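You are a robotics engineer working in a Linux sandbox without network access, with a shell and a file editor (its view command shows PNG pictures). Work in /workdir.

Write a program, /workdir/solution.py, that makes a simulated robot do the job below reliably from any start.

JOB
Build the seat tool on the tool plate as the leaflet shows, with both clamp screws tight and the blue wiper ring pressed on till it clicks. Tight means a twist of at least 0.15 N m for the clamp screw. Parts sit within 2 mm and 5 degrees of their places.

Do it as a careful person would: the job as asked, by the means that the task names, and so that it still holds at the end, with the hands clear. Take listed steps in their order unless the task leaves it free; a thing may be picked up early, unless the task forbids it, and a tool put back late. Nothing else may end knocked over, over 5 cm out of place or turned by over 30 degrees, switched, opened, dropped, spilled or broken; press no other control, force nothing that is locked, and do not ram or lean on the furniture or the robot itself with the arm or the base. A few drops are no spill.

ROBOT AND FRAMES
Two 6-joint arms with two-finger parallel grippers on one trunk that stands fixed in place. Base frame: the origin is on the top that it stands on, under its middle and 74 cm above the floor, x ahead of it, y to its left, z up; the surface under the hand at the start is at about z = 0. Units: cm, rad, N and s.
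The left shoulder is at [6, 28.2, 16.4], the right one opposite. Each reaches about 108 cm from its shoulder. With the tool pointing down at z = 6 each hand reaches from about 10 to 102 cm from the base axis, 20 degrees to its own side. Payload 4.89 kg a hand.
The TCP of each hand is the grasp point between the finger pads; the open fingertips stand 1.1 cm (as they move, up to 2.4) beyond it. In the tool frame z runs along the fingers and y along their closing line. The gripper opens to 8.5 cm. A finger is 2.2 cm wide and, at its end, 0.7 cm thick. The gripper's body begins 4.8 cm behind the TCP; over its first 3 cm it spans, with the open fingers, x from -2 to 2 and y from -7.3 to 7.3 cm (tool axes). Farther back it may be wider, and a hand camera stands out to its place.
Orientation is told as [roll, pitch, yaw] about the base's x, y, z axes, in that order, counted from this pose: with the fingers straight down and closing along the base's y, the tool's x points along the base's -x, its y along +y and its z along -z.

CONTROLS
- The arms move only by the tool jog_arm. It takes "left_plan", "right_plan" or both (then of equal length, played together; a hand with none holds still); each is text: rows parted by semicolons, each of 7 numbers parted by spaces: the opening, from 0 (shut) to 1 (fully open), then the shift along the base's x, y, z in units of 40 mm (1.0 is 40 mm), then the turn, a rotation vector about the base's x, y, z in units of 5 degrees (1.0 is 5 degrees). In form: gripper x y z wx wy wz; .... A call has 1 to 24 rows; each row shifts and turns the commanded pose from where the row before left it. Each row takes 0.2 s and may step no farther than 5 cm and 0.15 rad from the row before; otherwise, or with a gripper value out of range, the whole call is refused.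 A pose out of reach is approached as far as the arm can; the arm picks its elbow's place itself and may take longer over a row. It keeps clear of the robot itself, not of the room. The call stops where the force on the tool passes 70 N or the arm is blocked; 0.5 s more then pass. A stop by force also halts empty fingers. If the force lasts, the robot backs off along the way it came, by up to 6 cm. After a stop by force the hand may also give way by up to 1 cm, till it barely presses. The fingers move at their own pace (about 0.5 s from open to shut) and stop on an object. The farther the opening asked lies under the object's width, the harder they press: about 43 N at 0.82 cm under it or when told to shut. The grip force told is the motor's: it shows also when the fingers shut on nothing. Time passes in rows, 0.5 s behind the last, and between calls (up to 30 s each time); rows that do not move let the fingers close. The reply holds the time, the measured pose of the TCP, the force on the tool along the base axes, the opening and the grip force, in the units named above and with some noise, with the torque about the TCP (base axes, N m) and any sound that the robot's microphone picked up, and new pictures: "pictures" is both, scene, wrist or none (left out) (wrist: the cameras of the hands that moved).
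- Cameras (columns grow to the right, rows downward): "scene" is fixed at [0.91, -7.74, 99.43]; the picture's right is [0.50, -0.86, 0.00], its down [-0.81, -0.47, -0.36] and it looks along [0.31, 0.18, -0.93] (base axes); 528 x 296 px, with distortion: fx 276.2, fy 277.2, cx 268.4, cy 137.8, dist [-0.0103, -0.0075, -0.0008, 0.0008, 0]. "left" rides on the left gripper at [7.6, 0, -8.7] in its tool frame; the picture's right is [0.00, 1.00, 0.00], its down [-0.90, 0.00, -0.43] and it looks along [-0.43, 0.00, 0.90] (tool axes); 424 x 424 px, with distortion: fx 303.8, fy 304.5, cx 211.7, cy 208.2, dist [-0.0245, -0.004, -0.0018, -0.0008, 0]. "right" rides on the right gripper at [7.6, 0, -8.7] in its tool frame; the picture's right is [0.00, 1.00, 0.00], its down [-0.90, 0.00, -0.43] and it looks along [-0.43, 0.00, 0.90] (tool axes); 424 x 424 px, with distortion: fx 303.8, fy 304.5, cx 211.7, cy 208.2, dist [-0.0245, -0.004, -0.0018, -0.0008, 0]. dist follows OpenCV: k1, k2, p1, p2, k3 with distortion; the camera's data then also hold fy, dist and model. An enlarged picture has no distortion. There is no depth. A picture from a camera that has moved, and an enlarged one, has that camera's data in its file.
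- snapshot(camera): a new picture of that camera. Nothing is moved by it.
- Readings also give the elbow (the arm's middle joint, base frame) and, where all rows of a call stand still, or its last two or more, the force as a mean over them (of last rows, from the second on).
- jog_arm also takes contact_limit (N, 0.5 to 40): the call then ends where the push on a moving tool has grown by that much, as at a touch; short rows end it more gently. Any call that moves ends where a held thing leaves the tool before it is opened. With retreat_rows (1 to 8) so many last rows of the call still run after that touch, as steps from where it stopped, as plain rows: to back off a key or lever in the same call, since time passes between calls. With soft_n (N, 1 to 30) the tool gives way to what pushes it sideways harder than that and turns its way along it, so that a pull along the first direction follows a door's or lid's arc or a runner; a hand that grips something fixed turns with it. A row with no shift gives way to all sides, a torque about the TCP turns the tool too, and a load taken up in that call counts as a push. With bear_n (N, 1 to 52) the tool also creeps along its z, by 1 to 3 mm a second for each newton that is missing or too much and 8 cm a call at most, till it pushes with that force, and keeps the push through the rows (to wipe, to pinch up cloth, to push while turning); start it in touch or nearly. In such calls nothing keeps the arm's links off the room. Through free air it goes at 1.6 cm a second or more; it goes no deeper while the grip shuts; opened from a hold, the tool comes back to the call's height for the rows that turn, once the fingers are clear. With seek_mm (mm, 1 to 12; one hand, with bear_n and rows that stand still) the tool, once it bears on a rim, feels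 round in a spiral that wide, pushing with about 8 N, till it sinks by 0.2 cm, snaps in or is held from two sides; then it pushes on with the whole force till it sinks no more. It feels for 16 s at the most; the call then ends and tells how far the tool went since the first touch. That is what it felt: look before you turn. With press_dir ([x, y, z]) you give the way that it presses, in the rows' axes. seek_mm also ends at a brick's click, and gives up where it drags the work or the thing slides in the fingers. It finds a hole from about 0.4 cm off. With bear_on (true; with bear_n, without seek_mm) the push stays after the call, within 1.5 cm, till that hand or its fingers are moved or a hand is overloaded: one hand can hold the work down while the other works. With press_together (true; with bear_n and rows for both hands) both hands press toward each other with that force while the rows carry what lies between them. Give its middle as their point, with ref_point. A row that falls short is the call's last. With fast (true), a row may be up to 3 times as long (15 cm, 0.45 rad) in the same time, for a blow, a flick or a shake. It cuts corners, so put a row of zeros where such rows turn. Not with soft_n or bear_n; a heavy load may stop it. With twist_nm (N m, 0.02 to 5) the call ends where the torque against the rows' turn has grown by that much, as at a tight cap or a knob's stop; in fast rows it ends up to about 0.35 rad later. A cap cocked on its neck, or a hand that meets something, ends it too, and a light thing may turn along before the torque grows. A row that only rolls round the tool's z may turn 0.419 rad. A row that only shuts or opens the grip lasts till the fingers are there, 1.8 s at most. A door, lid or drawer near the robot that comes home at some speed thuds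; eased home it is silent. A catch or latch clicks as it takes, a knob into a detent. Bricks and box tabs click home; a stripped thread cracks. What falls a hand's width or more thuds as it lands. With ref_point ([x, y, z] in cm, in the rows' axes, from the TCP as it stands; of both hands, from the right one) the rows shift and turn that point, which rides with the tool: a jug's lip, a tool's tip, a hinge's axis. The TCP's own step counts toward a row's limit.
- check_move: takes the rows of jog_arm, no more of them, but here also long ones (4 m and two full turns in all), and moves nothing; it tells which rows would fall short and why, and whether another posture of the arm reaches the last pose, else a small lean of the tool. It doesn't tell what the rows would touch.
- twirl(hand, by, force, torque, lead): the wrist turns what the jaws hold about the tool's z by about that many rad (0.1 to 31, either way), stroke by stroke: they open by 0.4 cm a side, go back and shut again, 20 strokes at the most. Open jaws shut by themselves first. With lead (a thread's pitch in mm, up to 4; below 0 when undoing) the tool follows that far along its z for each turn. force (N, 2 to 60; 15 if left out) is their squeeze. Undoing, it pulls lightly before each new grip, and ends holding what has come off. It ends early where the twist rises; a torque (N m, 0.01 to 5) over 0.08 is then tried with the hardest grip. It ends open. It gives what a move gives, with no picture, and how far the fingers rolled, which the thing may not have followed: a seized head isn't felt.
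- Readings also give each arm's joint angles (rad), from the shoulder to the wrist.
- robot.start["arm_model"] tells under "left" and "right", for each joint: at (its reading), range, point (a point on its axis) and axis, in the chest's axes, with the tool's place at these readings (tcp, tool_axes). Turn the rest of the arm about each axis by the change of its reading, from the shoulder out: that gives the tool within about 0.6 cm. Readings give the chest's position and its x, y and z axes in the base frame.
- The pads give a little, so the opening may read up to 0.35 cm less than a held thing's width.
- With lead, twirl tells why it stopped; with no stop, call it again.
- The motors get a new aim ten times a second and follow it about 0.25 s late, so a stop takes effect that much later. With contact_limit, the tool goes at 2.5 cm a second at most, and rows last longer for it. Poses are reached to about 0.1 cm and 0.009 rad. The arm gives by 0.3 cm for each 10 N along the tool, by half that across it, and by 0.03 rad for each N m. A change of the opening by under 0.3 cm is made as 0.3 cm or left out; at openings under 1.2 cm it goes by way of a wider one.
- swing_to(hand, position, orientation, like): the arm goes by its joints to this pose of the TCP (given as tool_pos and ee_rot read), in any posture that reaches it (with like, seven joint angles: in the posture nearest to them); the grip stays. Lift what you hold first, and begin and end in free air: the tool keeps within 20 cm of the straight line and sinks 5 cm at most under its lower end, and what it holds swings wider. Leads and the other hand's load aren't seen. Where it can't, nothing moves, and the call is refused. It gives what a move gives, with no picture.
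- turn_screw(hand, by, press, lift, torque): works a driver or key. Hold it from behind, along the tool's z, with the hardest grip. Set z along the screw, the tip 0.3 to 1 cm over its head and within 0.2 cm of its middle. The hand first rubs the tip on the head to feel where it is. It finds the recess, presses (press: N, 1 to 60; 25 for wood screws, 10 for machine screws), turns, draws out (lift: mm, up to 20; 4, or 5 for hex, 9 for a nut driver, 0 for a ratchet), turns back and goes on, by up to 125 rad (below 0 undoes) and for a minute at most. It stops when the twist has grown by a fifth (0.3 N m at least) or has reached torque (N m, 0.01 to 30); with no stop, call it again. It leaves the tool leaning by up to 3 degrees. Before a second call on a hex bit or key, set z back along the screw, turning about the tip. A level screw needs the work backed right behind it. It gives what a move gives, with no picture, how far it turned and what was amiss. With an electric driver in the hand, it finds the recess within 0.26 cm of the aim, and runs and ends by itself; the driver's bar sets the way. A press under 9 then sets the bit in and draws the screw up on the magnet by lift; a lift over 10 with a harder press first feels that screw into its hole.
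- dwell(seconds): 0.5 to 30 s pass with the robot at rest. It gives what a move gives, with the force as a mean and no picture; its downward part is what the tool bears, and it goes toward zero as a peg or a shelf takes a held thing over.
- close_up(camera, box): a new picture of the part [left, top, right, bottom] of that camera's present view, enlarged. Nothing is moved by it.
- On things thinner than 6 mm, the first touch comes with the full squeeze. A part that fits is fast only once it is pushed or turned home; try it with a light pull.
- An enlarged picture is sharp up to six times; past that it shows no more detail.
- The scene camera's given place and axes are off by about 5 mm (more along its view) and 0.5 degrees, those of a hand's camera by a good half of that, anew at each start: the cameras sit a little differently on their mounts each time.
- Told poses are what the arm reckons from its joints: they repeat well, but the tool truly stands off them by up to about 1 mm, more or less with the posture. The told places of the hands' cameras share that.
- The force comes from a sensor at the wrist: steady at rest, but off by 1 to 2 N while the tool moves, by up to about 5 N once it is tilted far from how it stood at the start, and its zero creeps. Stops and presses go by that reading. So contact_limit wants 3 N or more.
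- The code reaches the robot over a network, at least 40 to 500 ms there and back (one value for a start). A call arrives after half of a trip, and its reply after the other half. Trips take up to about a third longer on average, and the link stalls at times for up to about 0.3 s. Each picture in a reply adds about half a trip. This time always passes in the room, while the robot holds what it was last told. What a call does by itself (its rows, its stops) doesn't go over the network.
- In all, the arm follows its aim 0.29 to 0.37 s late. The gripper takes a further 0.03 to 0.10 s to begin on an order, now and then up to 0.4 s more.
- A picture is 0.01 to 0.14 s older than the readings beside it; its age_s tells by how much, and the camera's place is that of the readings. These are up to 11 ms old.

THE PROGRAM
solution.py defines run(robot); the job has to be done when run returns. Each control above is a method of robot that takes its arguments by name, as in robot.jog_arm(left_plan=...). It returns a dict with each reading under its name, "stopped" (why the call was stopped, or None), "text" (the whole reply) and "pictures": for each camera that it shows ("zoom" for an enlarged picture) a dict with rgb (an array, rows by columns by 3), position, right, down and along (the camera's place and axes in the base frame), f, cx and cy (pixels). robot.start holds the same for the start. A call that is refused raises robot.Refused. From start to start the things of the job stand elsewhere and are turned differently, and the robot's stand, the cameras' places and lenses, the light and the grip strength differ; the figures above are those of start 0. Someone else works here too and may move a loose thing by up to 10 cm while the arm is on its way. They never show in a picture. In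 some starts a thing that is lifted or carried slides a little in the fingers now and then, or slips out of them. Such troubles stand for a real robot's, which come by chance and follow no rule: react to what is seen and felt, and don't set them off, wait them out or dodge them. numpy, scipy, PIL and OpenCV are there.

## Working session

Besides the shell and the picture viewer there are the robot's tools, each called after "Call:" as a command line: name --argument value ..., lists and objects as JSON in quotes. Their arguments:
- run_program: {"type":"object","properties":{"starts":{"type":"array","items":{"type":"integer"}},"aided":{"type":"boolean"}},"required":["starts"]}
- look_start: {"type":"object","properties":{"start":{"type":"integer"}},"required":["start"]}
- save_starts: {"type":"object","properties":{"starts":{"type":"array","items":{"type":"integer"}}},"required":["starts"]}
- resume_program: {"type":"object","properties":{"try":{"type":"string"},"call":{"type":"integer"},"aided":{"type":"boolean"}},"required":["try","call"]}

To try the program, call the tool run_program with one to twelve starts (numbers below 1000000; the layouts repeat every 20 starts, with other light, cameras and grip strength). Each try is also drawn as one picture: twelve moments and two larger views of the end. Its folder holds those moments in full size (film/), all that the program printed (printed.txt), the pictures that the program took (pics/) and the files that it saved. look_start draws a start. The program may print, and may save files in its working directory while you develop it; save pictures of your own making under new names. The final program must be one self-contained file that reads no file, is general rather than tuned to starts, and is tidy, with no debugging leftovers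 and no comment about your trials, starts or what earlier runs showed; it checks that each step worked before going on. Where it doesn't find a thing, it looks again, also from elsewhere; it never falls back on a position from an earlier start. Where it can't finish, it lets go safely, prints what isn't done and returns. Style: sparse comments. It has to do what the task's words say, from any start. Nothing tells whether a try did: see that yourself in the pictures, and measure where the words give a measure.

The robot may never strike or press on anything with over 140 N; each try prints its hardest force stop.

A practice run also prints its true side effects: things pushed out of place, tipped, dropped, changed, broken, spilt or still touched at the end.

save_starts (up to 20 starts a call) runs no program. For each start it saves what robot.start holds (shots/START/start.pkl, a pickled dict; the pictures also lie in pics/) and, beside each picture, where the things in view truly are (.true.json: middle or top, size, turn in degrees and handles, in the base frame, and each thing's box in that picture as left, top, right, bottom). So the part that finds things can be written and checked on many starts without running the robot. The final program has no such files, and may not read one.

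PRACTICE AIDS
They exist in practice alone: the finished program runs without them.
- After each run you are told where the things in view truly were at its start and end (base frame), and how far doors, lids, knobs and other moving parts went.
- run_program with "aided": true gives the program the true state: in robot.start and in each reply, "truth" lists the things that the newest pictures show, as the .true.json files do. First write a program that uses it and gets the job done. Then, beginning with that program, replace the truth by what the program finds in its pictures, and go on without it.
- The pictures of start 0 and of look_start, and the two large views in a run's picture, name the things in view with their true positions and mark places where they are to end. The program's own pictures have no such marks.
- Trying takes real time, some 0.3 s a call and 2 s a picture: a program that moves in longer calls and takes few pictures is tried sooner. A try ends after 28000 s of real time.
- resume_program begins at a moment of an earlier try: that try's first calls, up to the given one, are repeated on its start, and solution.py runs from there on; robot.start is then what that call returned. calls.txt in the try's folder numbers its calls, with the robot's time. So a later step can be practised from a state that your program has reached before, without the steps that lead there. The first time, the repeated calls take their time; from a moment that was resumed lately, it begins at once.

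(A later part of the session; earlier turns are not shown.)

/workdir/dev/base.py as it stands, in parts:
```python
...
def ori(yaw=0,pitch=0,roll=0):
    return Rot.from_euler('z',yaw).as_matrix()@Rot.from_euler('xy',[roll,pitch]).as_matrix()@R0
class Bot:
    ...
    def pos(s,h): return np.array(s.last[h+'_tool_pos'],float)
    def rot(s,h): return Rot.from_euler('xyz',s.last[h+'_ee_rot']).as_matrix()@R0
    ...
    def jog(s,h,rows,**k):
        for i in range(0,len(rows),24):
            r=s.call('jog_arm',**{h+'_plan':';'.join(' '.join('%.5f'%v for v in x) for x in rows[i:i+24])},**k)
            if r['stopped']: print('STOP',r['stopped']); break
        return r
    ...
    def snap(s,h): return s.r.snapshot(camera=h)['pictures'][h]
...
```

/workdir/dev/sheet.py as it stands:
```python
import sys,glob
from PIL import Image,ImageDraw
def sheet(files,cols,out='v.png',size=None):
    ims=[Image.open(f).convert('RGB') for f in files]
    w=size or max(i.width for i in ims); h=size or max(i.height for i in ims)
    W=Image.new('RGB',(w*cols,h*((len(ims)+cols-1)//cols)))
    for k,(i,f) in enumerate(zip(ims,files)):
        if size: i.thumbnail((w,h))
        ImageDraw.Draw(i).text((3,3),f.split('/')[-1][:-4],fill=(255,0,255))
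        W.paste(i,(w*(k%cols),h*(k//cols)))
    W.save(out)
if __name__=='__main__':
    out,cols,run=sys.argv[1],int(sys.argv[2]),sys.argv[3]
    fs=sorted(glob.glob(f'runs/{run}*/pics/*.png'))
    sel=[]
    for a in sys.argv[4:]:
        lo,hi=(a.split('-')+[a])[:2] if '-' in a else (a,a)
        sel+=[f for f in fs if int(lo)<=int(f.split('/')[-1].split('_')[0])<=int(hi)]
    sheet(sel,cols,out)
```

```bash
cd /workdir
cat > dev/e2.py <<'E'
def run(robot):
    b=Bot(robot)
    def go(h,p,R):
        dp=np.array(p,float)-b.pos(h); rv=Rot.from_matrix(R@b.rot(h).T).as_rotvec()
        r=b.jog(h,b.rows(h,dp,rv)+[[b.grip[h],0,0,0,0,0,0]]*2)
        bad=[l for l in r['text'].split('\n') if 'out of reach' in l]
        print(h,p,b.last[h+'_joint angles'],bad)
    for h,o,sg in (('right','left',1),('left','right',-1)):
        go(o,b.pos(o)*[1,1,0]+[0,0,40],b.rot(o))
        go(h,b.pos(h)*[1,1,0]+[0,0,40],b.rot(h))
        go(h,[42,-sg*25,40],ori(sg*0.5))
        go(o,[30,sg*22,60],ori(-sg*0.3))
        go(o,[17,sg*17,66],ori(-sg*0.3,0.2))
        b.snap(o); b.snap('scene')
        go(h,[27,0,26],ori(sg*1.0))
        for P in ([21.1,33.1,2.3],[16.6,23.8,2.3],[15.2,15.8,3],[28.4,37,11],[19.5,25.3,3],[28.5,37,1.5],[15,28,1.5],[17.5,8.2,4],[17.5,-8.2,4],[34,-11,4],[15,0,1.5],[40,35,1.5]):
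            out=[]
            P=np.array(P)*[1,sg,1]
            for yaw,pitch in [(y,0) for y in(-1.57,-0.8,0,0.8,1.57,2.4,3.14)]+[(1.2,-0.3),(1.57,-0.3)]:
                go_to=np.array(P)+[0,0,20]
                rv=Rot.from_matrix(ori(sg*yaw,pitch)@b.rot(h).T).as_rotvec()
                rows=[[1,0,0,0,*np.degrees(rv)/5],[1,*(go_to-b.pos(h))/4,0,0,0],[1,0,0,-20/4,0,0,0]]
                t=robot.check_move(**{h+'_plan':';'.join(' '.join('%.4f'%v for v in x) for x in rows)})['text']
                out.append('ok' if 'every row' in t else t.split('(row ')[1].replace('the arm would meet the ','').split(' cm')[0].replace('; short by',''))
            print(h,P,out)
        go(h,[42,-sg*25,40],ori(sg*0.5))
        go(o,[30,sg*22,60],ori(-sg*0.3))
E
cat dev/base.py dev/e2.py > solution.py
python3 - <<'E'
import pickle,cv2,numpy as np
d=pickle.load(open('runs/006_start0/data.pkl','rb'))
print([(i,h[0],t) for i,(h,t,p,q) in enumerate(d)])
h,t,p,q=d[0]
for h,t,p,q in d[:4]+d[-3:]:
    print(np.round(q['rot'].T@(p['position']-q['pos']),3), np.round(q['rot'].T@p['along'],4),np.round(q['rot'].T@p['right'],4),p['f'],p['cx'],p['cy'],p.keys())
E
```

```text
[(0, 'r', 'plate'), (1, 'r', 'plate'), (2, 'r', 'plate'), (3, 'r', 'plate'), (4, 'r', 'plate'), (5, 'r', 'plate'), (6, 'r', 'bore'), (7, 'r', 'plate'), (8, 'r', 'bore'), (9, 'r', 'mandrel'), (10, 'r', 'pin'), (11, 'r', 'ring'), (12, 'r', 'wiper'), (13, 'r', 'mandrel'), (14, 'r', 'pin'), (15, 'r', 'ring'), (16, 'r', 'wiper'), (17, 'r', 'mandrel'), (18, 'r', 'pin'), (19, 'r', 'ring'), (20, 'r', 'wiper'), (21, 'r', 'mandrel'), (22, 'r', 'pin'), (23, 'r', 'ring'), (24, 'r', 'wiper'), (25, 'r', 'mandrel'), (26, 'r', 'pin'), (27, 'r', 'ring'), (28, 'r', 'wiper'), (29, 'l', 'plate'), (30, 'l', 'plate'), (31, 'l', 'plate'), (32, 'l',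 'plate'), (33, 'l', 'plate'), (34, 'l', 'plate'), (35, 'l', 'bore'), (36, 'l', 'plate'), (37, 'l', 'bore'), (38, 'l', 'bush'), (39, 'l', 'clamp'), (40, 'l', 'screw'), (41, 'l', 'key'), (42, 'l', 'bush'), (43, 'l', 'clamp'), (44, 'l', 'screw'), (45, 'l', 'key'), (46, 'l', 'bush'), (47, 'l', 'clamp'), (48, 'l', 'screw'), (49, 'l', 'key'), (50, 'l', 'bush'), (51, 'l', 'clamp'), (52, 'l', 'screw'), (53, 'l', 'key'), (54, 'l', 'bush'), (55, 'l', 'clamp'), (56, 'l', 'screw'), (57, 'l', 'key')]
[ 7.62e+00  3.00e-03 -8.65e+00] [-4.296e-01  5.000e-04  9.030e-01] [-8.e-04  1.e+00 -9.e-04] 524.9 211.9 277.5 dict_keys(['position', 'right', 'down', 'along', 'f', 'cx', 'cy', 'age_s', 'rgb'])
[ 7.609e+00 -1.000e-03 -8.660e+00] [-4.312e-01  3.000e-04  9.022e-01] [-0.0017  1.     -0.001 ] 524.9 211.9 277.5 dict_keys(['position', 'right', 'down', 'along', 'f', 'cx', 'cy', 'age_s', 'rgb'])
[ 7.613  0.014 -8.655] [-0.4282 -0.0015  0.9037] [0.     1.     0.0018] 524.9 211.9 275.7 dict_keys(['position', 'right', 'down', 'along', 'f', 'cx', 'cy', 'age_s', 'rgb'])
[ 7.617  0.019 -8.665] [-4.293e-01 -9.000e-04  9.032e-01] [-1.1e-03  1.0e+00  5.0e-04] 604.2 300.3 415.6 dict_keys(['position', 'right', 'down', 'along', 'f', 'cx', 'cy', 'age_s', 'rgb'])
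[ 7.66   0.012 -8.7  ] [-4.311e-01 -3.000e-04  9.024e-01] [-7.e-04  1.e+00  0.e+00] 1164.2 60.1 93.0 dict_keys(['position', 'right', 'down', 'along', 'f', 'cx', 'cy', 'age_s', 'rgb'])
[ 7.66e+00  2.00e-03 -8.71e+00] [-4.311e-01 -3.000e-04  9.024e-01] [-8.e-04  1.e+00  0.e+00] 1809.1 -19.9 477.8 dict_keys(['position', 'right', 'down', 'along', 'f', 'cx', 'cy', 'age_s', 'rgb'])
[ 7.66e+00  2.00e-03 -8.71e+00] [-4.310e-01 -3.000e-04  9.024e-01] [-8.e-04  1.e+00  0.e+00] 827.6 315.7 14.2 dict_keys(['position', 'right', 'down', 'along', 'f', 'cx', 'cy', 'age_s', 'rgb'])
```

Call:
run_program --starts '[0]' --aided true

```text
start 0: the program ran to its end; ended at 53 s after 236 calls; force stops 0; side effects: none; picture: runs/007_start0/film.png
truly, at the start (base frame, cm): tool plate middle [21.0, 3.4, 1.4], turned 64.0 degrees; bronze guide bush middle [28.1, 20.6, 3.0], turned -89.0 degrees; oval clamp middle [21.0, 28.5, 1.8], turned -89.0 degrees; seat mandrel middle [28.7, -14.3, 4.4], turned -95.0 degrees; brass setting ring middle [21.3, -21.7, 1.6], turned -95.0 degrees; blue wiper ring middle [22.0, -13.8, 1.0], turned -95.0 degrees; seat tool leaflet middle [49.6, -5.7, 13.3], turned -95.0 degrees; yellow hex key middle [28.4, 30.2, 6.2], turned -89.0 degrees
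truly, at the end (base frame, cm): tool plate middle [21.0, 3.4, 1.4], turned 64.0 degrees; bronze guide bush middle [28.1, 20.6, 3.0], turned -89.0 degrees; oval clamp middle [21.0, 28.5, 1.8], turned -89.0 degrees; seat mandrel middle [28.7, -14.3, 4.4], turned -95.0 degrees; pilot pin middle [28.1, -22.3, 3.6], turned -95.0 degrees; brass setting ring middle [21.3, -21.7, 1.6], turned -95.0 degrees; clamp screw middle [23.3, 20.5, 2.0], turned -89.0 degrees; clamp screw middle [19.7, 20.5, 2.0], turned -89.0 degrees; blue wiper ring middle [22.0, -13.8, 1.0], turned -95.0 degrees; yellow hex key middle [28.4, 30.2, 6.2], turned -89.0 degrees; bush tray middle [24.4, 25.8, 2.4], turned -89.0 degrees; seat tool leaflet middle [49.6, -5.7, 13.3], turned -95.0 degrees
ok', 'ok', 'ok', 'ok']
right [28.4 37.  11. ] ['ok', 'ok', 'ok', 'ok', 'ok', 'ok', 'ok', 'ok', 'ok']
right [19.5 25.3  3. ] ['ok', 'ok', 'ok', 'ok', 'ok', 'ok', 'ok', 'ok', 'ok']
right [28.5 37.   1.5] ['ok', 'ok', 'ok', 'ok', 'ok', 'ok', 'ok', 'ok', 'ok']
right [15.  28.   1.5] ['ok', '3: other arm 12.2', '3: other arm 11.6', "3: robot's body 3.0", 'ok', 'ok', 'ok', 'ok', 'ok']
right [17.5  8.2  4. ] ['ok', 'ok', 'ok', 'ok', 'ok', 'ok', 'ok', 'ok', 'ok']
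right [17.5 -8.2  4. ] ['ok', 'ok', 'ok', 'ok', 'ok', 'ok', 'ok', 'ok', 'ok']
right [ 34 -11   4] ['ok', 'ok', 'ok', 'ok', 'ok', 'ok', 'ok', 'ok', 'ok']
right [15.   0.   1.5] ['ok', 'ok', 'ok', 'ok', 'ok', 'ok', 'ok', 'ok', 'ok']
right [40.  35.   1.5] ['ok', 'ok', 'ok', 'ok', 'ok', 'ok', 'ok', 'ok', 'ok']
right [42, -25, 40] [0.101, -0.267, 0.0, 1.665, 1.403, 1.574, -0.405] []
left [30, 22, 60] [0.255, -0.25, 0.0, 1.073, 0.82, 1.571, -0.051] []
right [ 42.01 -24.96  40.  ] [0.101, -0.267, 0.0, 1.665, 1.403, 1.574, -0.405] []
left [29.95 21.95 40.  ] [0.253, -0.478, 0.0, 1.787, 1.306, 1.571, -0.051] []
left [42, 25, 40] [0.099, -0.265, 0.0, 1.66, 1.396, 1.573, -0.393] []
right [30, -22, 60] [0.25, -0.251, 0.0, 1.075, 0.824, 1.567, -0.051] []
right [17, -17, 66] [0.578, -0.08, 0.0, 0.653, 0.374, 1.511, 0.274] []
left [27, 0, 26] [0.817, -0.079, 0.0, 1.873, 1.794, 1.567, -0.188] []
left [ 21.1 -33.1   2.3] ['ok', '3: other arm 4.3', 'ok', 'ok', 'ok', 'ok', 'ok', 'ok', 'ok']
left [ 16.6 -23.8   2.3] ['ok', 'ok', 'ok', 'ok', 'ok', 'ok', 'ok', 'ok', 'ok']
left [ 15.2 -15.8   3. ] ['ok', 'ok', 'ok', 'ok', 'ok', 'ok', 'ok', 'ok', 'ok']
left [ 28.4 -37.   11. ] ['ok', 'ok', 'ok', 'ok', 'ok', 'ok', 'ok', 'ok', 'ok']
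left [ 19.5 -25.3   3. ] ['ok', 'ok', 'ok', 'ok', 'ok', 'ok', 'ok', 'ok', 'ok']
left [ 28.5 -37.    1.5] ['ok', 'ok', 'ok', 'ok', 'ok', 'ok', 'ok', 'ok', 'ok']
left [ 15.  -28.    1.5] ['ok', '3: other arm 12.0', '3: other arm 11.4', "3: robot's body 3.0", 'ok', 'ok', 'ok', 'ok', 'ok']
left [17.5 -8.2  4. ] ['ok', 'ok', 'ok', 'ok', 'ok', 'ok', 'ok', 'ok', 'ok']
left [17.5  8.2  4. ] ['ok', 'ok', 'ok', 'ok', 'ok', 'ok', 'ok', 'ok', 'ok']
left [34 11  4] ['ok', 'ok', 'ok', 'ok', 'ok', 'ok', 'ok', 'ok', 'ok']
left [15.  -0.   1.5] ['ok', 'ok', 'ok', 'ok', 'ok', 'ok', 'ok', 'ok', 'ok']
left [ 40.  -35.    1.5] ['ok', 'ok', 'ok', 'ok', 'ok', 'ok', 'ok', 'ok', 'ok']
left [42, 25, 40] [0.101, -0.262, 0.0, 1.658, 1.395, 1.571, -0.398] []
right [30, -22, 60] [0.257, -0.251, 0.0, 1.077, 0.827, 1.576, -0.04] []
```

```bash
cd /workdir; cut -c1-215 runs/007_start0/printed.txt | head -22;  python3 dev/sheet.py v.png 4 007 1-30
```

```text
left [57.28 28.37 40.  ] [0.003, 0.058, 0.0, 1.375, 1.435, 1.571, 0.003] []
right [ 57.03 -17.27  40.  ] [0.213, 0.148, 0.0, 1.274, 1.422, 1.571, 0.215] []
right [42, -25, 40] [0.101, -0.262, 0.0, 1.66, 1.395, 1.573, -0.401] []
left [30, 22, 60] [0.25, -0.25, 0.0, 1.072, 0.82, 1.569, -0.044] []
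left [17, 17, 66] [0.588, -0.084, 0.0, 0.658, 0.387, 1.518, 0.279] []
right [27, 0, 26] [0.815, -0.08, 0.0, 1.871, 1.794, 1.569, -0.18] []
right [21.1 33.1  2.3] ['ok', '3: other arm 4.8', 'ok', 'ok', 'ok', 'ok', 'ok', 'ok', 'ok']
right [16.6 23.8  2.3] ['ok', 'ok', 'ok', 'ok', 'ok', 'ok', 'ok', 'ok', 'ok']
right [15.2 15.8  3. ] ['ok', 'ok', 'ok', 'ok', 'ok', 'ok', 'ok', 'ok', 'ok']
right [28.4 37.  11. ] ['ok', 'ok', 'ok', 'ok', 'ok', 'ok', 'ok', 'ok', 'ok']
right [19.5 25.3  3. ] ['ok', 'ok', 'ok', 'ok', 'ok', 'ok', 'ok', 'ok', 'ok']
right [28.5 37.   1.5] ['ok', 'ok', 'ok', 'ok', 'ok', 'ok', 'ok', 'ok', 'ok']
right [15.  28.   1.5] ['ok', '3: other arm 12.2', '3: other arm 11.6', "3: robot's body 3.0", 'ok', 'ok', 'ok', 'ok', 'ok']
right [17.5  8.2  4. ] ['ok', 'ok', 'ok', 'ok', 'ok', 'ok', 'ok', 'ok', 'ok']
right [17.5 -8.2  4. ] ['ok', 'ok', 'ok', 'ok', 'ok', 'ok', 'ok', 'ok', 'ok']
right [ 34 -11   4] ['ok', 'ok', 'ok', 'ok', 'ok', 'ok', 'ok', 'ok', 'ok']
right [15.   0.   1.5] ['ok', 'ok', 'ok', 'ok', 'ok', 'ok', 'ok', 'ok', 'ok']
right [40.  35.   1.5] ['ok', 'ok', 'ok', 'ok', 'ok', 'ok', 'ok', 'ok', 'ok']
right [42, -25, 40] [0.101, -0.267, 0.0, 1.665, 1.403, 1.574, -0.405] []
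left [30, 22, 60] [0.255, -0.25, 0.0, 1.073, 0.82, 1.571, -0.051] []
right [ 42.01 -24.96  40.  ] [0.101, -0.267, 0.0, 1.665, 1.403, 1.574, -0.405] []
left [29.95 21.95 40.  ] [0.253, -0.478, 0.0, 1.787, 1.306, 1.571, -0.051] []
```

View /workdir/v.png

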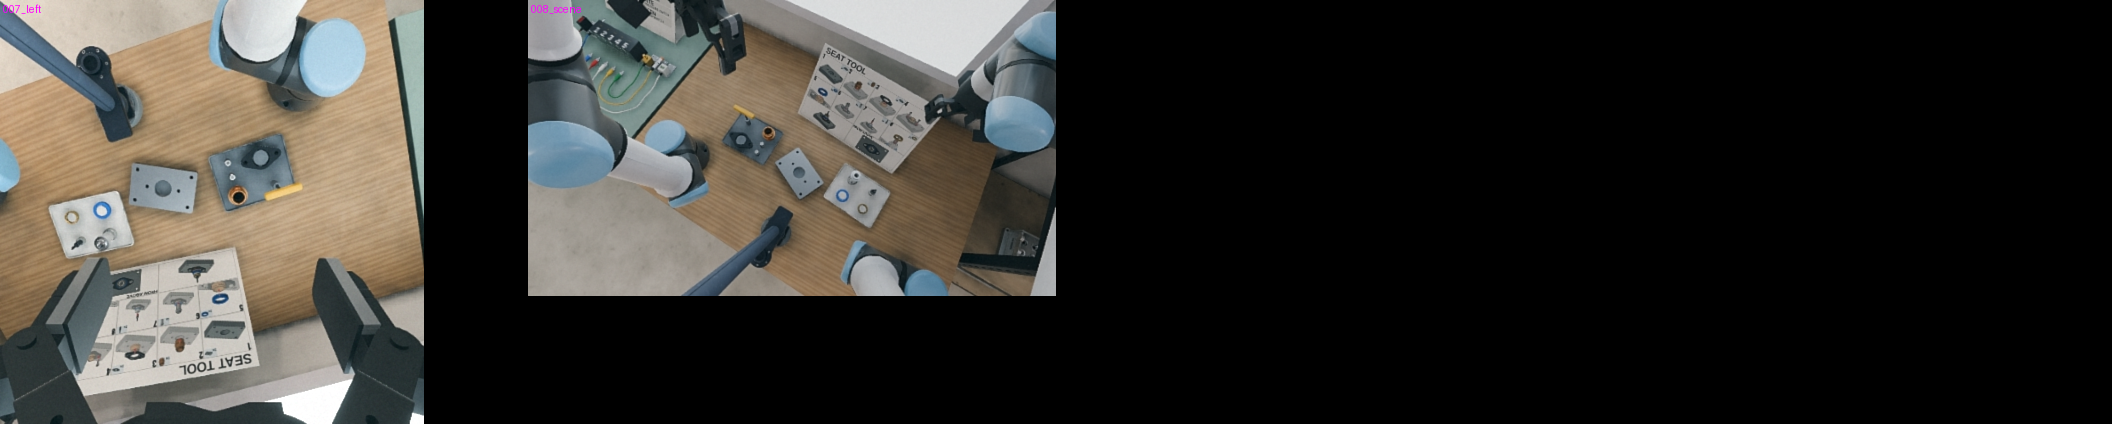

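```bash
cd /workdir
cat > dev/meas.py <<'E'
import numpy as np, cv2, pickle
from scipy.spatial.transform import Rotation as Rot
from scipy.optimize import least_squares
D=pickle.load(open('/workdir/runs/006_start0/data.pkl','rb'))
def cam(p,c):
    M=np.array([p['right'],p['down'],p['along']]); M=Rot.from_matrix(M).as_matrix()
    return p['position']+M.T@c[:3], Rot.from_rotvec(c[3:]).as_matrix()@M
def proj(p,c,P):
    C,M=cam(p,c); q=(P-C)@M.T
    return q[...,:2]/q[...,2:]*p['f']+[p['cx'],p['cy']]
def img(p,s=0.8): return cv2.GaussianBlur(p['rgb'].astype(np.float32),(0,0),s)
def samp(I,u):
    u=u.astype(np.float32); return cv2.remap(I,u[...,0],u[...,1],cv2.INTER_LINEAR,borderMode=cv2.BORDER_REPLICATE)
def snap(I,u,n,w):
    t=np.arange(-w-1,w+1.01,0.5)
    v=samp(I,u[:,None]+t[None,:,None]*n[:,None])
    g=np.linalg.norm(v[:,2:]-v[:,:-2],axis=2); t=t[1:-1]
    pk=(g[:,1:-1]>=g[:,:-2])&(g[:,1:-1]>=g[:,2:])
    k=np.argmax(g[:,1:-1]*pk*np.exp(-.5*(t[1:-1]/w)**2),1)+1; i=np.arange(len(u))
    a,b,c=g[i,k-1],g[i,k],g[i,k+1]
    d=np.clip(0.5*(a-c)/np.minimum(a-2*b+c,-1e-6),-1,1)
    return u+n*(t[k]+0.5*d)[:,None], b*pk[i,k-1]
def circ(c,r,n=40):
    a=np.arange(n)*2*np.pi/n; e=np.stack([np.cos(a),np.sin(a),0*a],1)
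    return np.array(c)+r*e, np.stack([-e[:,1],e[:,0],0*a],1)
def line(a,b,n=30):
    a,b=np.array(a,float),np.array(b,float); return a+np.linspace(0,1,n)[:,None]*(b-a),np.tile((b-a)/np.linalg.norm(b-a),(n,1))
def fit(x0,f,idx,ws,prior):
    x=np.array(x0,float); Is={i:img(D[i][2]) for i in idx}
    for w in ws:
        T=[]
        for i in idx:
            P,Tn,c=f(x,i); u=proj(D[i][2],c,P); d=proj(D[i][2],c,P+.01*Tn)-u; d/=np.linalg.norm(d,axis=1)[:,None]
            n=np.stack([d[:,1],-d[:,0]],1); q,m=snap(Is[i],u,n,w); T.append((q,n,np.minimum(1,m/10)*((u>3)&(u<420)).all(1)))
        def res(x):
            o=[]
            for i,(q,n,m) in zip(idx,T):
                P,_,c=f(x,i); o.append(((proj(D[i][2],c,P)-q)*n).sum(1)*m)
            return np.concatenate(o+[prior(x)])
        r=least_squares(res,x,loss='cauchy',f_scale=w/4,x_scale='jac',max_nfev=12); x=r.x
    print('median resid',np.median(abs(r.fun)))
    return x
def plate_pts(d):
    L,W,hx,hy,hr,sx,sr,br=d; c=[]
    for s in(-1,1):
        c+=[line([-L+1,s*W,0],[L-1,s*W,0]),line([s*L,-W+1,0],[s*L,W-1,0]),circ([s*sx,0,0],sr,20),circ([s*hx,hy,0],hr,20),circ([s*hx,-hy,0],hr,20)]
    c.append(circ([0,0,0],br,60))
    return np.concatenate([a for a,b in c]),np.concatenate([b for a,b in c])
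def draw(p,c,P,k=2):
    I=cv2.resize(p['rgb'],None,fx=k,fy=k,interpolation=cv2.INTER_CUBIC)
    for u in proj(p,c,P): cv2.circle(I,tuple(int(v) for v in np.round(((u+.5)*k-.5)*16)),12,(255,0,255),-1,cv2.LINE_AA,4)
    return I
if __name__=='__main__':
    cal={}
    for h in('right','left'):
        idx=[i for i,d in enumerate(D) if d[0]==h and d[1] in('plate','bore')]
        def f(x,i):
            P,T=plate_pts(x[10:]); R=Rot.from_euler('z',x[3]).as_matrix()
            return P@R.T+x[:3],T@R.T,x[4:10]
        x0=np.array([21,3.4,2.8,np.radians(64),0,0,0,0,0,0,8,5.2,6.6,3.8,.43,3.8,.42,2.1])
        x=fit(x0,f,idx,[10,10,8,6,4,3,2,2],lambda x:np.r_[(x[10:]-x0[10:])*3,x[4:7]*3,x[7:10]*100])
        print(h,np.round(x,4)); cal[h]=x[4:10]
        for i in idx:
            def g(y,i):
                P,T,c=f(x,i); return P+y,T,c
            print('  ',i,np.round(fit([0,0,0],g,[i],[3,2],lambda y:y),3))
        if h=='right': cv2.imwrite('v.png',np.hstack([draw(D[i][2],x[4:10],f(x,i)[0]) for i in (idx[1],idx[6])])[...,::-1])
    pickle.dump(cal,open('dev/cal006.pkl','wb'))
E
python3 dev/meas.py | paste -sd' ' | sed 's/median resid/\n/g' | cut -c1-260
```

```text
 0.23204701636493025 right [ 2.10645e+01  3.43320e+00  2.82720e+00  1.11890e+00 -3.93000e-02  -2.24700e-01  1.70500e-01  5.40000e-03  8.00000e-04 -4.60000e-03   8.01370e+00  5.21250e+00  6.57820e+00  3.78700e+00  4.47200e-01   3.86750e+00  4.23500e-01  2.12600
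 0.183374281527387    0 [-0.001 -0.009 -0.003] 
 0.13216526544302157    1 [-0.001  0.007  0.026] 
 0.178774181432441    2 [ 0.006 -0.01  -0.014] 
 0.17552035401400146    3 [-0.007 -0.001 -0.02 ] 
 0.10656845486312967    4 [ 0.011  0.009 -0.024] 
 0.10989163765354451    5 [-0.009  0.008  0.032] 
 0.0    6 [-0.002  0.017  0.012] 
 0.2141267928583215    7 [ 0.006 -0.035  0.004] 
 0.0    8 [ 0.017 -0.019  0.003] 
 0.21853499863995818 left [ 2.10199e+01  3.41470e+00  2.79310e+00  1.11930e+00 -2.67000e-02  -7.26000e-02 -5.09600e-01 -9.00000e-04 -1.40000e-03  3.40000e-03   8.00210e+00  5.20300e+00  6.57130e+00  3.78190e+00  4.57200e-01   3.86210e+00  4.31500e-01  2.12740e
 0.14175404278068715    29 [ 0.007 -0.006  0.026] 
 0.1282101854330134    30 [ 0.002 -0.     0.002] 
 0.16020997081330698    31 [-0.007 -0.015 -0.003] 
 0.13082714237691206    32 [-0.006  0.006 -0.001] 
 0.10817117027541577    33 [ 0.004  0.008 -0.007] 
 0.12555437711095607    34 [-0.013  0.014 -0.016] 
 0.0    35 [-0.007  0.031 -0.032] 
 0.18772622670101952    36 [ 0.017 -0.022 -0.019] 
 0.0    37 [ 0.037 -0.003 -0.017]
```

View /workdir/v.png

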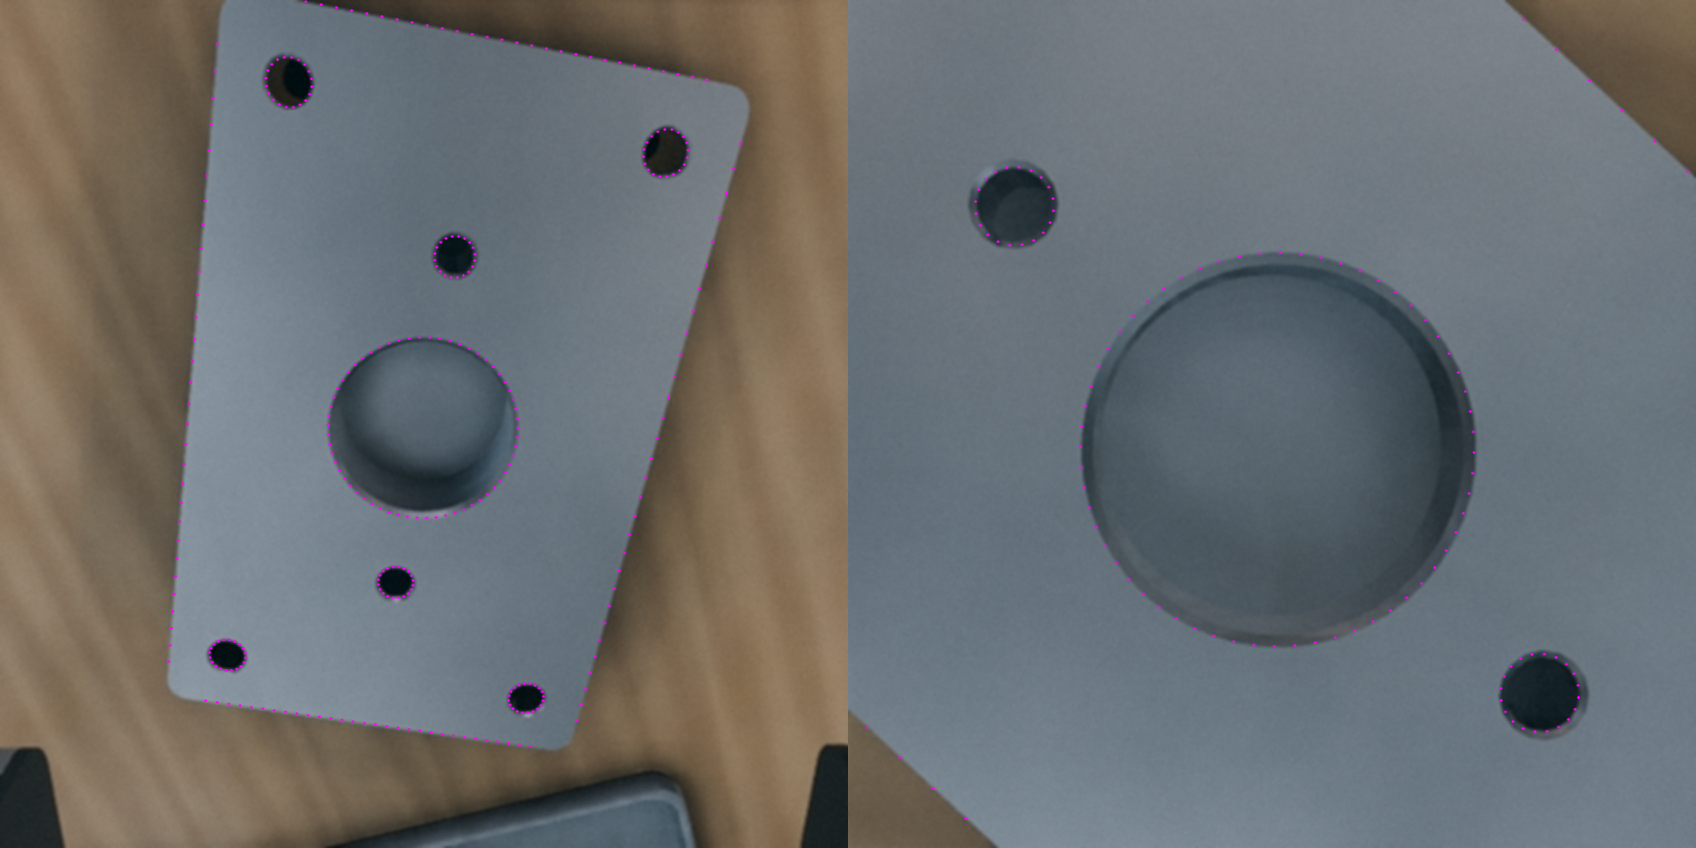

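```bash
cd /workdir; cat > dev/prof.py <<'E'
import sys; sys.path.insert(0,'/workdir/dev')
from meas import *
from scipy.optimize import minimize
from scipy.ndimage import maximum_filter
cal=pickle.load(open('/workdir/dev/cal006.pkl','rb'))
def heat(idx,c,rs,zs,G,n=36):
    a=np.arange(n)*2*np.pi/n; e=np.stack([np.cos(a),np.sin(a),0*a],1); t=np.stack([-e[:,1],e[:,0],0*a],1)
    H=0
    for i in idx:
        p=D[i][2]; k=cal[D[i][0]]
        P=np.array([c[0],c[1],0])+rs[None,:,None,None]*e+zs[:,None,None,None]*np.array([0,0,1.])
        u=proj(p,k,P); d=proj(p,k,P+.01*t)-u; d/=np.linalg.norm(d,axis=-1,keepdims=True)
        u=u.reshape(-1,n,2); d=d.reshape(-1,n,2)
        gx,gy=[np.concatenate([samp(g,u[j:j+30000]) for j in range(0,len(u),30000)]) for g in G[i]]
        m=np.linalg.norm(gx*d[...,1:]-gy*d[...,:1],axis=-1)
        H=H+(m/(m+12)).mean(1).reshape(len(zs),len(rs))
    return H/len(idx)
out=[];cs={}
for tag,c0,rm,z0,z1 in (('bush',[28.1,20.6],2.6,.3,5.8),('mandrel',[28.7,-14.3],2,5.5,8.6),('wiper',[22,-13.8],2.4,.3,1.8),('ring',[21.3,-21.7],1.9,.8,2.3),('pin',[28.1,-22.3],1.1,1.5,7),('screw',[23.3,20.5],1,1.8,3.8),('clamp',[21,28.5],3,1,2.6)):
    idx=[i for i,d in enumerate(D) if d[1]==tag]
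    G={i:[cv2.Sobel(img(D[i][2],1.0),-1,*o)/8 for o in((1,0),(0,1))] for i in idx}
    rs,zs=np.arange(.1,rm,.025),np.arange(z0,z1,.06)
    def cost(c):
        H=heat(idx,c,rs,zs,G,20); return -np.sort(H.ravel())[-12:].mean()
    r=minimize(cost,c0,method='Nelder-Mead',options=dict(initial_simplex=np.array(c0)+[[.06,0],[-.04,.06],[-.04,-.06]],maxfev=40))
    rs,zs=np.arange(.1,rm,.01),np.arange(z0,z1,.015)
    H=heat(idx,r.x,rs,zs,G); cs[tag]=r.x
    pk=np.argwhere((H==maximum_filter(H,(9,7)))); pk=sorted(pk,key=lambda q:-H[tuple(q)])[:12]
    print(tag,np.round(r.x,3),' '.join('(%.2f,%.2f:%.2f)'%(rs[j],zs[i],H[i,j]) for i,j in pk))
pickle.dump(cs,open('/workdir/dev/cs006.pkl','wb'))
def side(i,c,rm,z0,z1,s=90):
    p=D[i][2]; k=cal[D[i][0]]; C,_=cam(p,k); d=np.r_[c,0]-C; d[2]=0; d/=np.linalg.norm(d); l=np.array([d[1],-d[0],0])
    rs,zs=np.arange(-rm,rm,1/s),np.arange(z1,z0,-1/s)
    P=np.r_[c,0]+rs[None,:,None]*l+zs[:,None,None]*np.array([0,0,1.])
    I=samp(p['rgb'],proj(p,k,P)).copy()
    I=(255*(I/255.)**(0.6 if D[i][0]=='right' else 1.2)).astype(np.uint8)
    for z in np.arange(np.ceil(z0*2)/2,z1,.5):
        y=int((z1-z)*s); I[y,::4]=(255,0,255); cv2.putText(I,'%.1f'%z,(0,y),0,.35,(255,0,255))
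    for r in np.arange(-3,3.1,.5):
        x=int((r+rm)*s)
        if 0<=x<I.shape[1]: I[::4,x]=(0,255,0)
    return I
ims=[side(i,cs[t],rm,-.5,9) for i,t,rm in((46,'bush',2.7),(17,'mandrel',2.1),(18,'pin',1.3),(48,'screw',1.3),(20,'wiper',2.4),(19,'ring',2))]
cv2.imwrite('v.png',np.hstack(ims)[...,::-1])
E
python3 dev/prof.py
```

```text
bush [28.037 20.623] (1.41,5.46:0.69) (1.67,5.55:0.68) (1.51,5.55:0.67) (1.73,5.42:0.62) (2.40,3.06:0.56) (1.91,5.10:0.54) (2.01,4.85:0.53) (1.60,5.33:0.52) (1.87,4.95:0.51) (1.83,5.19:0.45) (1.70,4.80:0.44) (1.75,5.22:0.43)
mandrel [ 28.791 -14.289] (0.79,8.33:0.66) (0.71,8.24:0.63) (1.20,8.33:0.60) (1.30,8.24:0.57) (1.81,7.52:0.45) (0.52,8.45:0.36) (1.34,7.81:0.34) (1.33,7.60:0.33) (0.12,8.38:0.30) (0.10,8.11:0.30) (0.19,5.89:0.29) (0.66,7.70:0.29)
wiper [ 22.006 -13.728] (1.34,1.53:0.75) (1.43,1.43:0.62) (2.20,1.38:0.59) (1.53,1.53:0.45) (1.26,1.71:0.45) (1.50,1.62:0.44) (2.05,1.53:0.38) (2.18,0.50:0.31) (2.31,0.87:0.28) (1.51,0.75:0.23) (1.43,0.71:0.22) (1.66,0.89:0.20)
ring [ 21.346 -21.707] (1.13,1.63:0.67) (1.70,1.97:0.58) (1.31,1.94:0.52) (1.36,2.15:0.45) (1.28,1.48:0.43) (1.39,2.02:0.43) (1.23,1.54:0.42) (1.34,1.03:0.32) (1.70,1.25:0.31) (1.40,0.85:0.29) (1.10,2.27:0.28) (1.27,0.88:0.27)
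pin [ 28.128 -22.268] (0.18,6.72:0.55) (0.70,3.96:0.55) (0.84,1.90:0.54) (0.36,6.04:0.38) (0.55,4.11:0.32) (0.37,5.40:0.30) (0.37,5.22:0.30) (0.37,5.07:0.29) (0.60,4.26:0.28) (1.09,1.89:0.26) (0.72,2.22:0.26) (0.72,3.25:0.26)
screw [23.26  20.574] (0.64,3.52:0.75) (0.32,3.51:0.60) (0.37,3.57:0.59) (0.29,3.24:0.45) (0.53,2.16:0.42) (0.42,2.07:0.40) (0.67,2.77:0.39) (0.33,2.46:0.37) (0.79,2.16:0.37) (0.20,1.87:0.37) (0.25,1.95:0.37) (0.16,2.04:0.36)
clamp [20.986 28.527] (1.78,2.02:0.72) (1.98,2.33:0.50) (2.10,2.39:0.44) (1.90,2.50:0.38) (1.74,2.47:0.31) (2.85,2.38:0.28) (1.98,1.30:0.27) (1.48,2.59:0.25) (2.84,1.37:0.23) (1.81,1.00:0.22) (2.91,1.84:0.21) (0.10,1.12:0.21)Traceback (most recent call last):
  File "/workdir/dev/prof.py", line 43, in <module>
    ims=[side(i,cs[t],rm,-.5,9) for i,t,rm in((46,'bush',2.7),(17,'mandrel',2.1),(18,'pin',1.3),(48,'screw',1.3),(20,'wiper',2.4),(19,'ring',2))]
         ~~~~^^^^^^^^^^^^^^^^^^
  File "/workdir/dev/prof.py", line 38, in side
    y=int((z1-z)*s); I[y,::4]=(255,0,255); cv2.putText(I,'%.1f'%z,(0,y),0,.35,(255,0,255))
                     ~^^^^^^^
IndexError: index 855 is out of bounds for axis 0 with size 855
```

View /workdir/v.png

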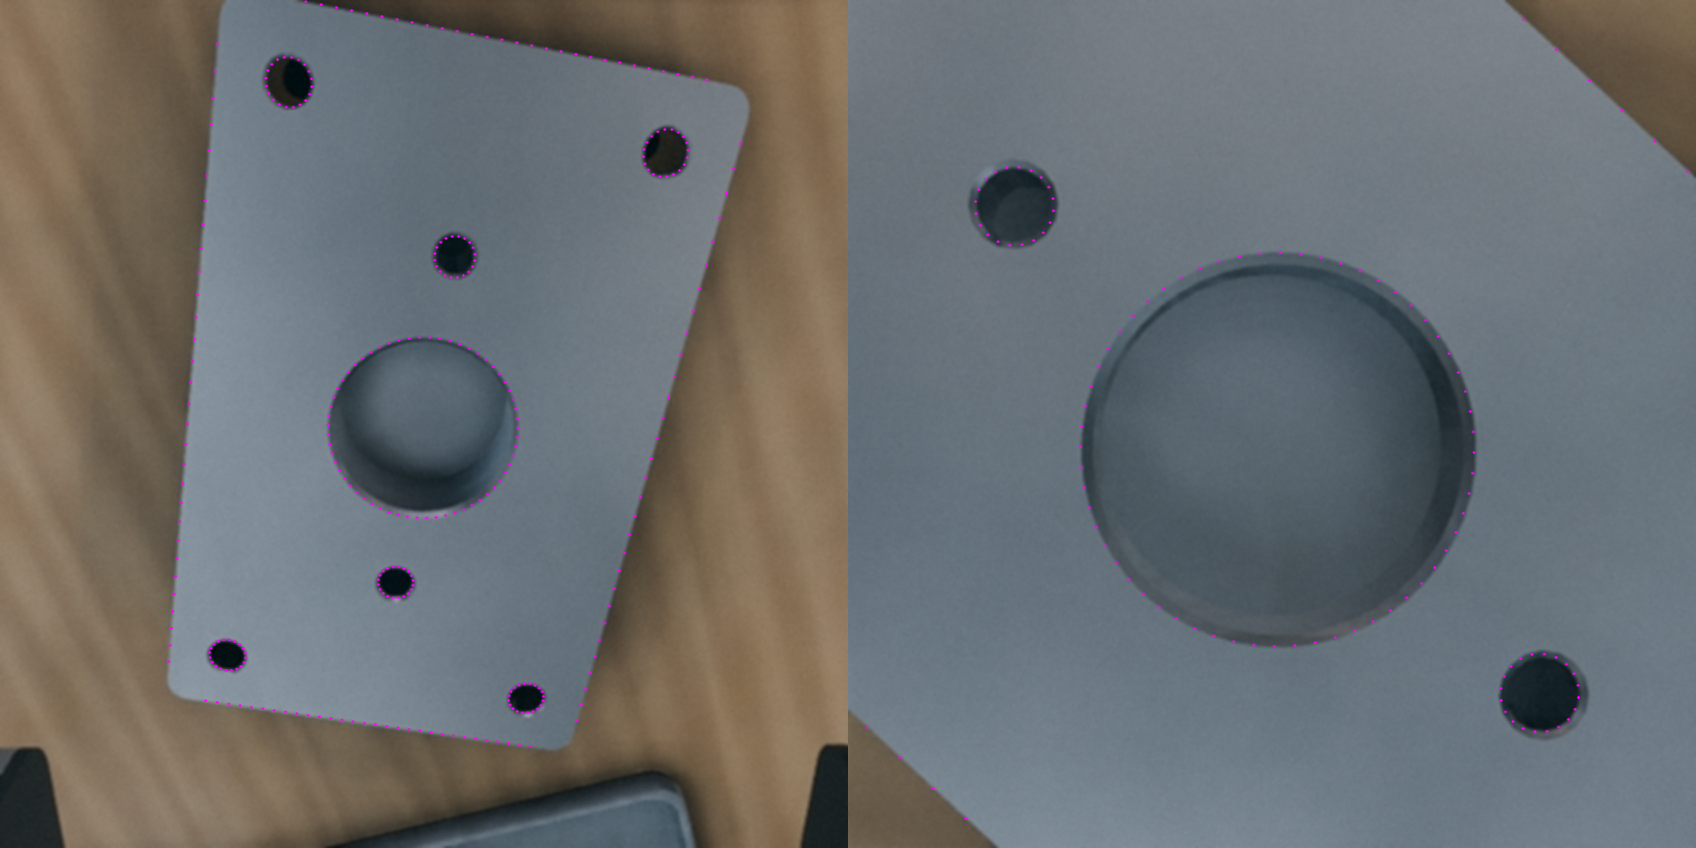

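```bash
cd /workdir; sed -i 's/np.ceil(z0\*2)\/2,z1/0,z1/' dev/prof.py; rm v.png; python3 dev/prof.py >/dev/null
```

```text
(no output)
```

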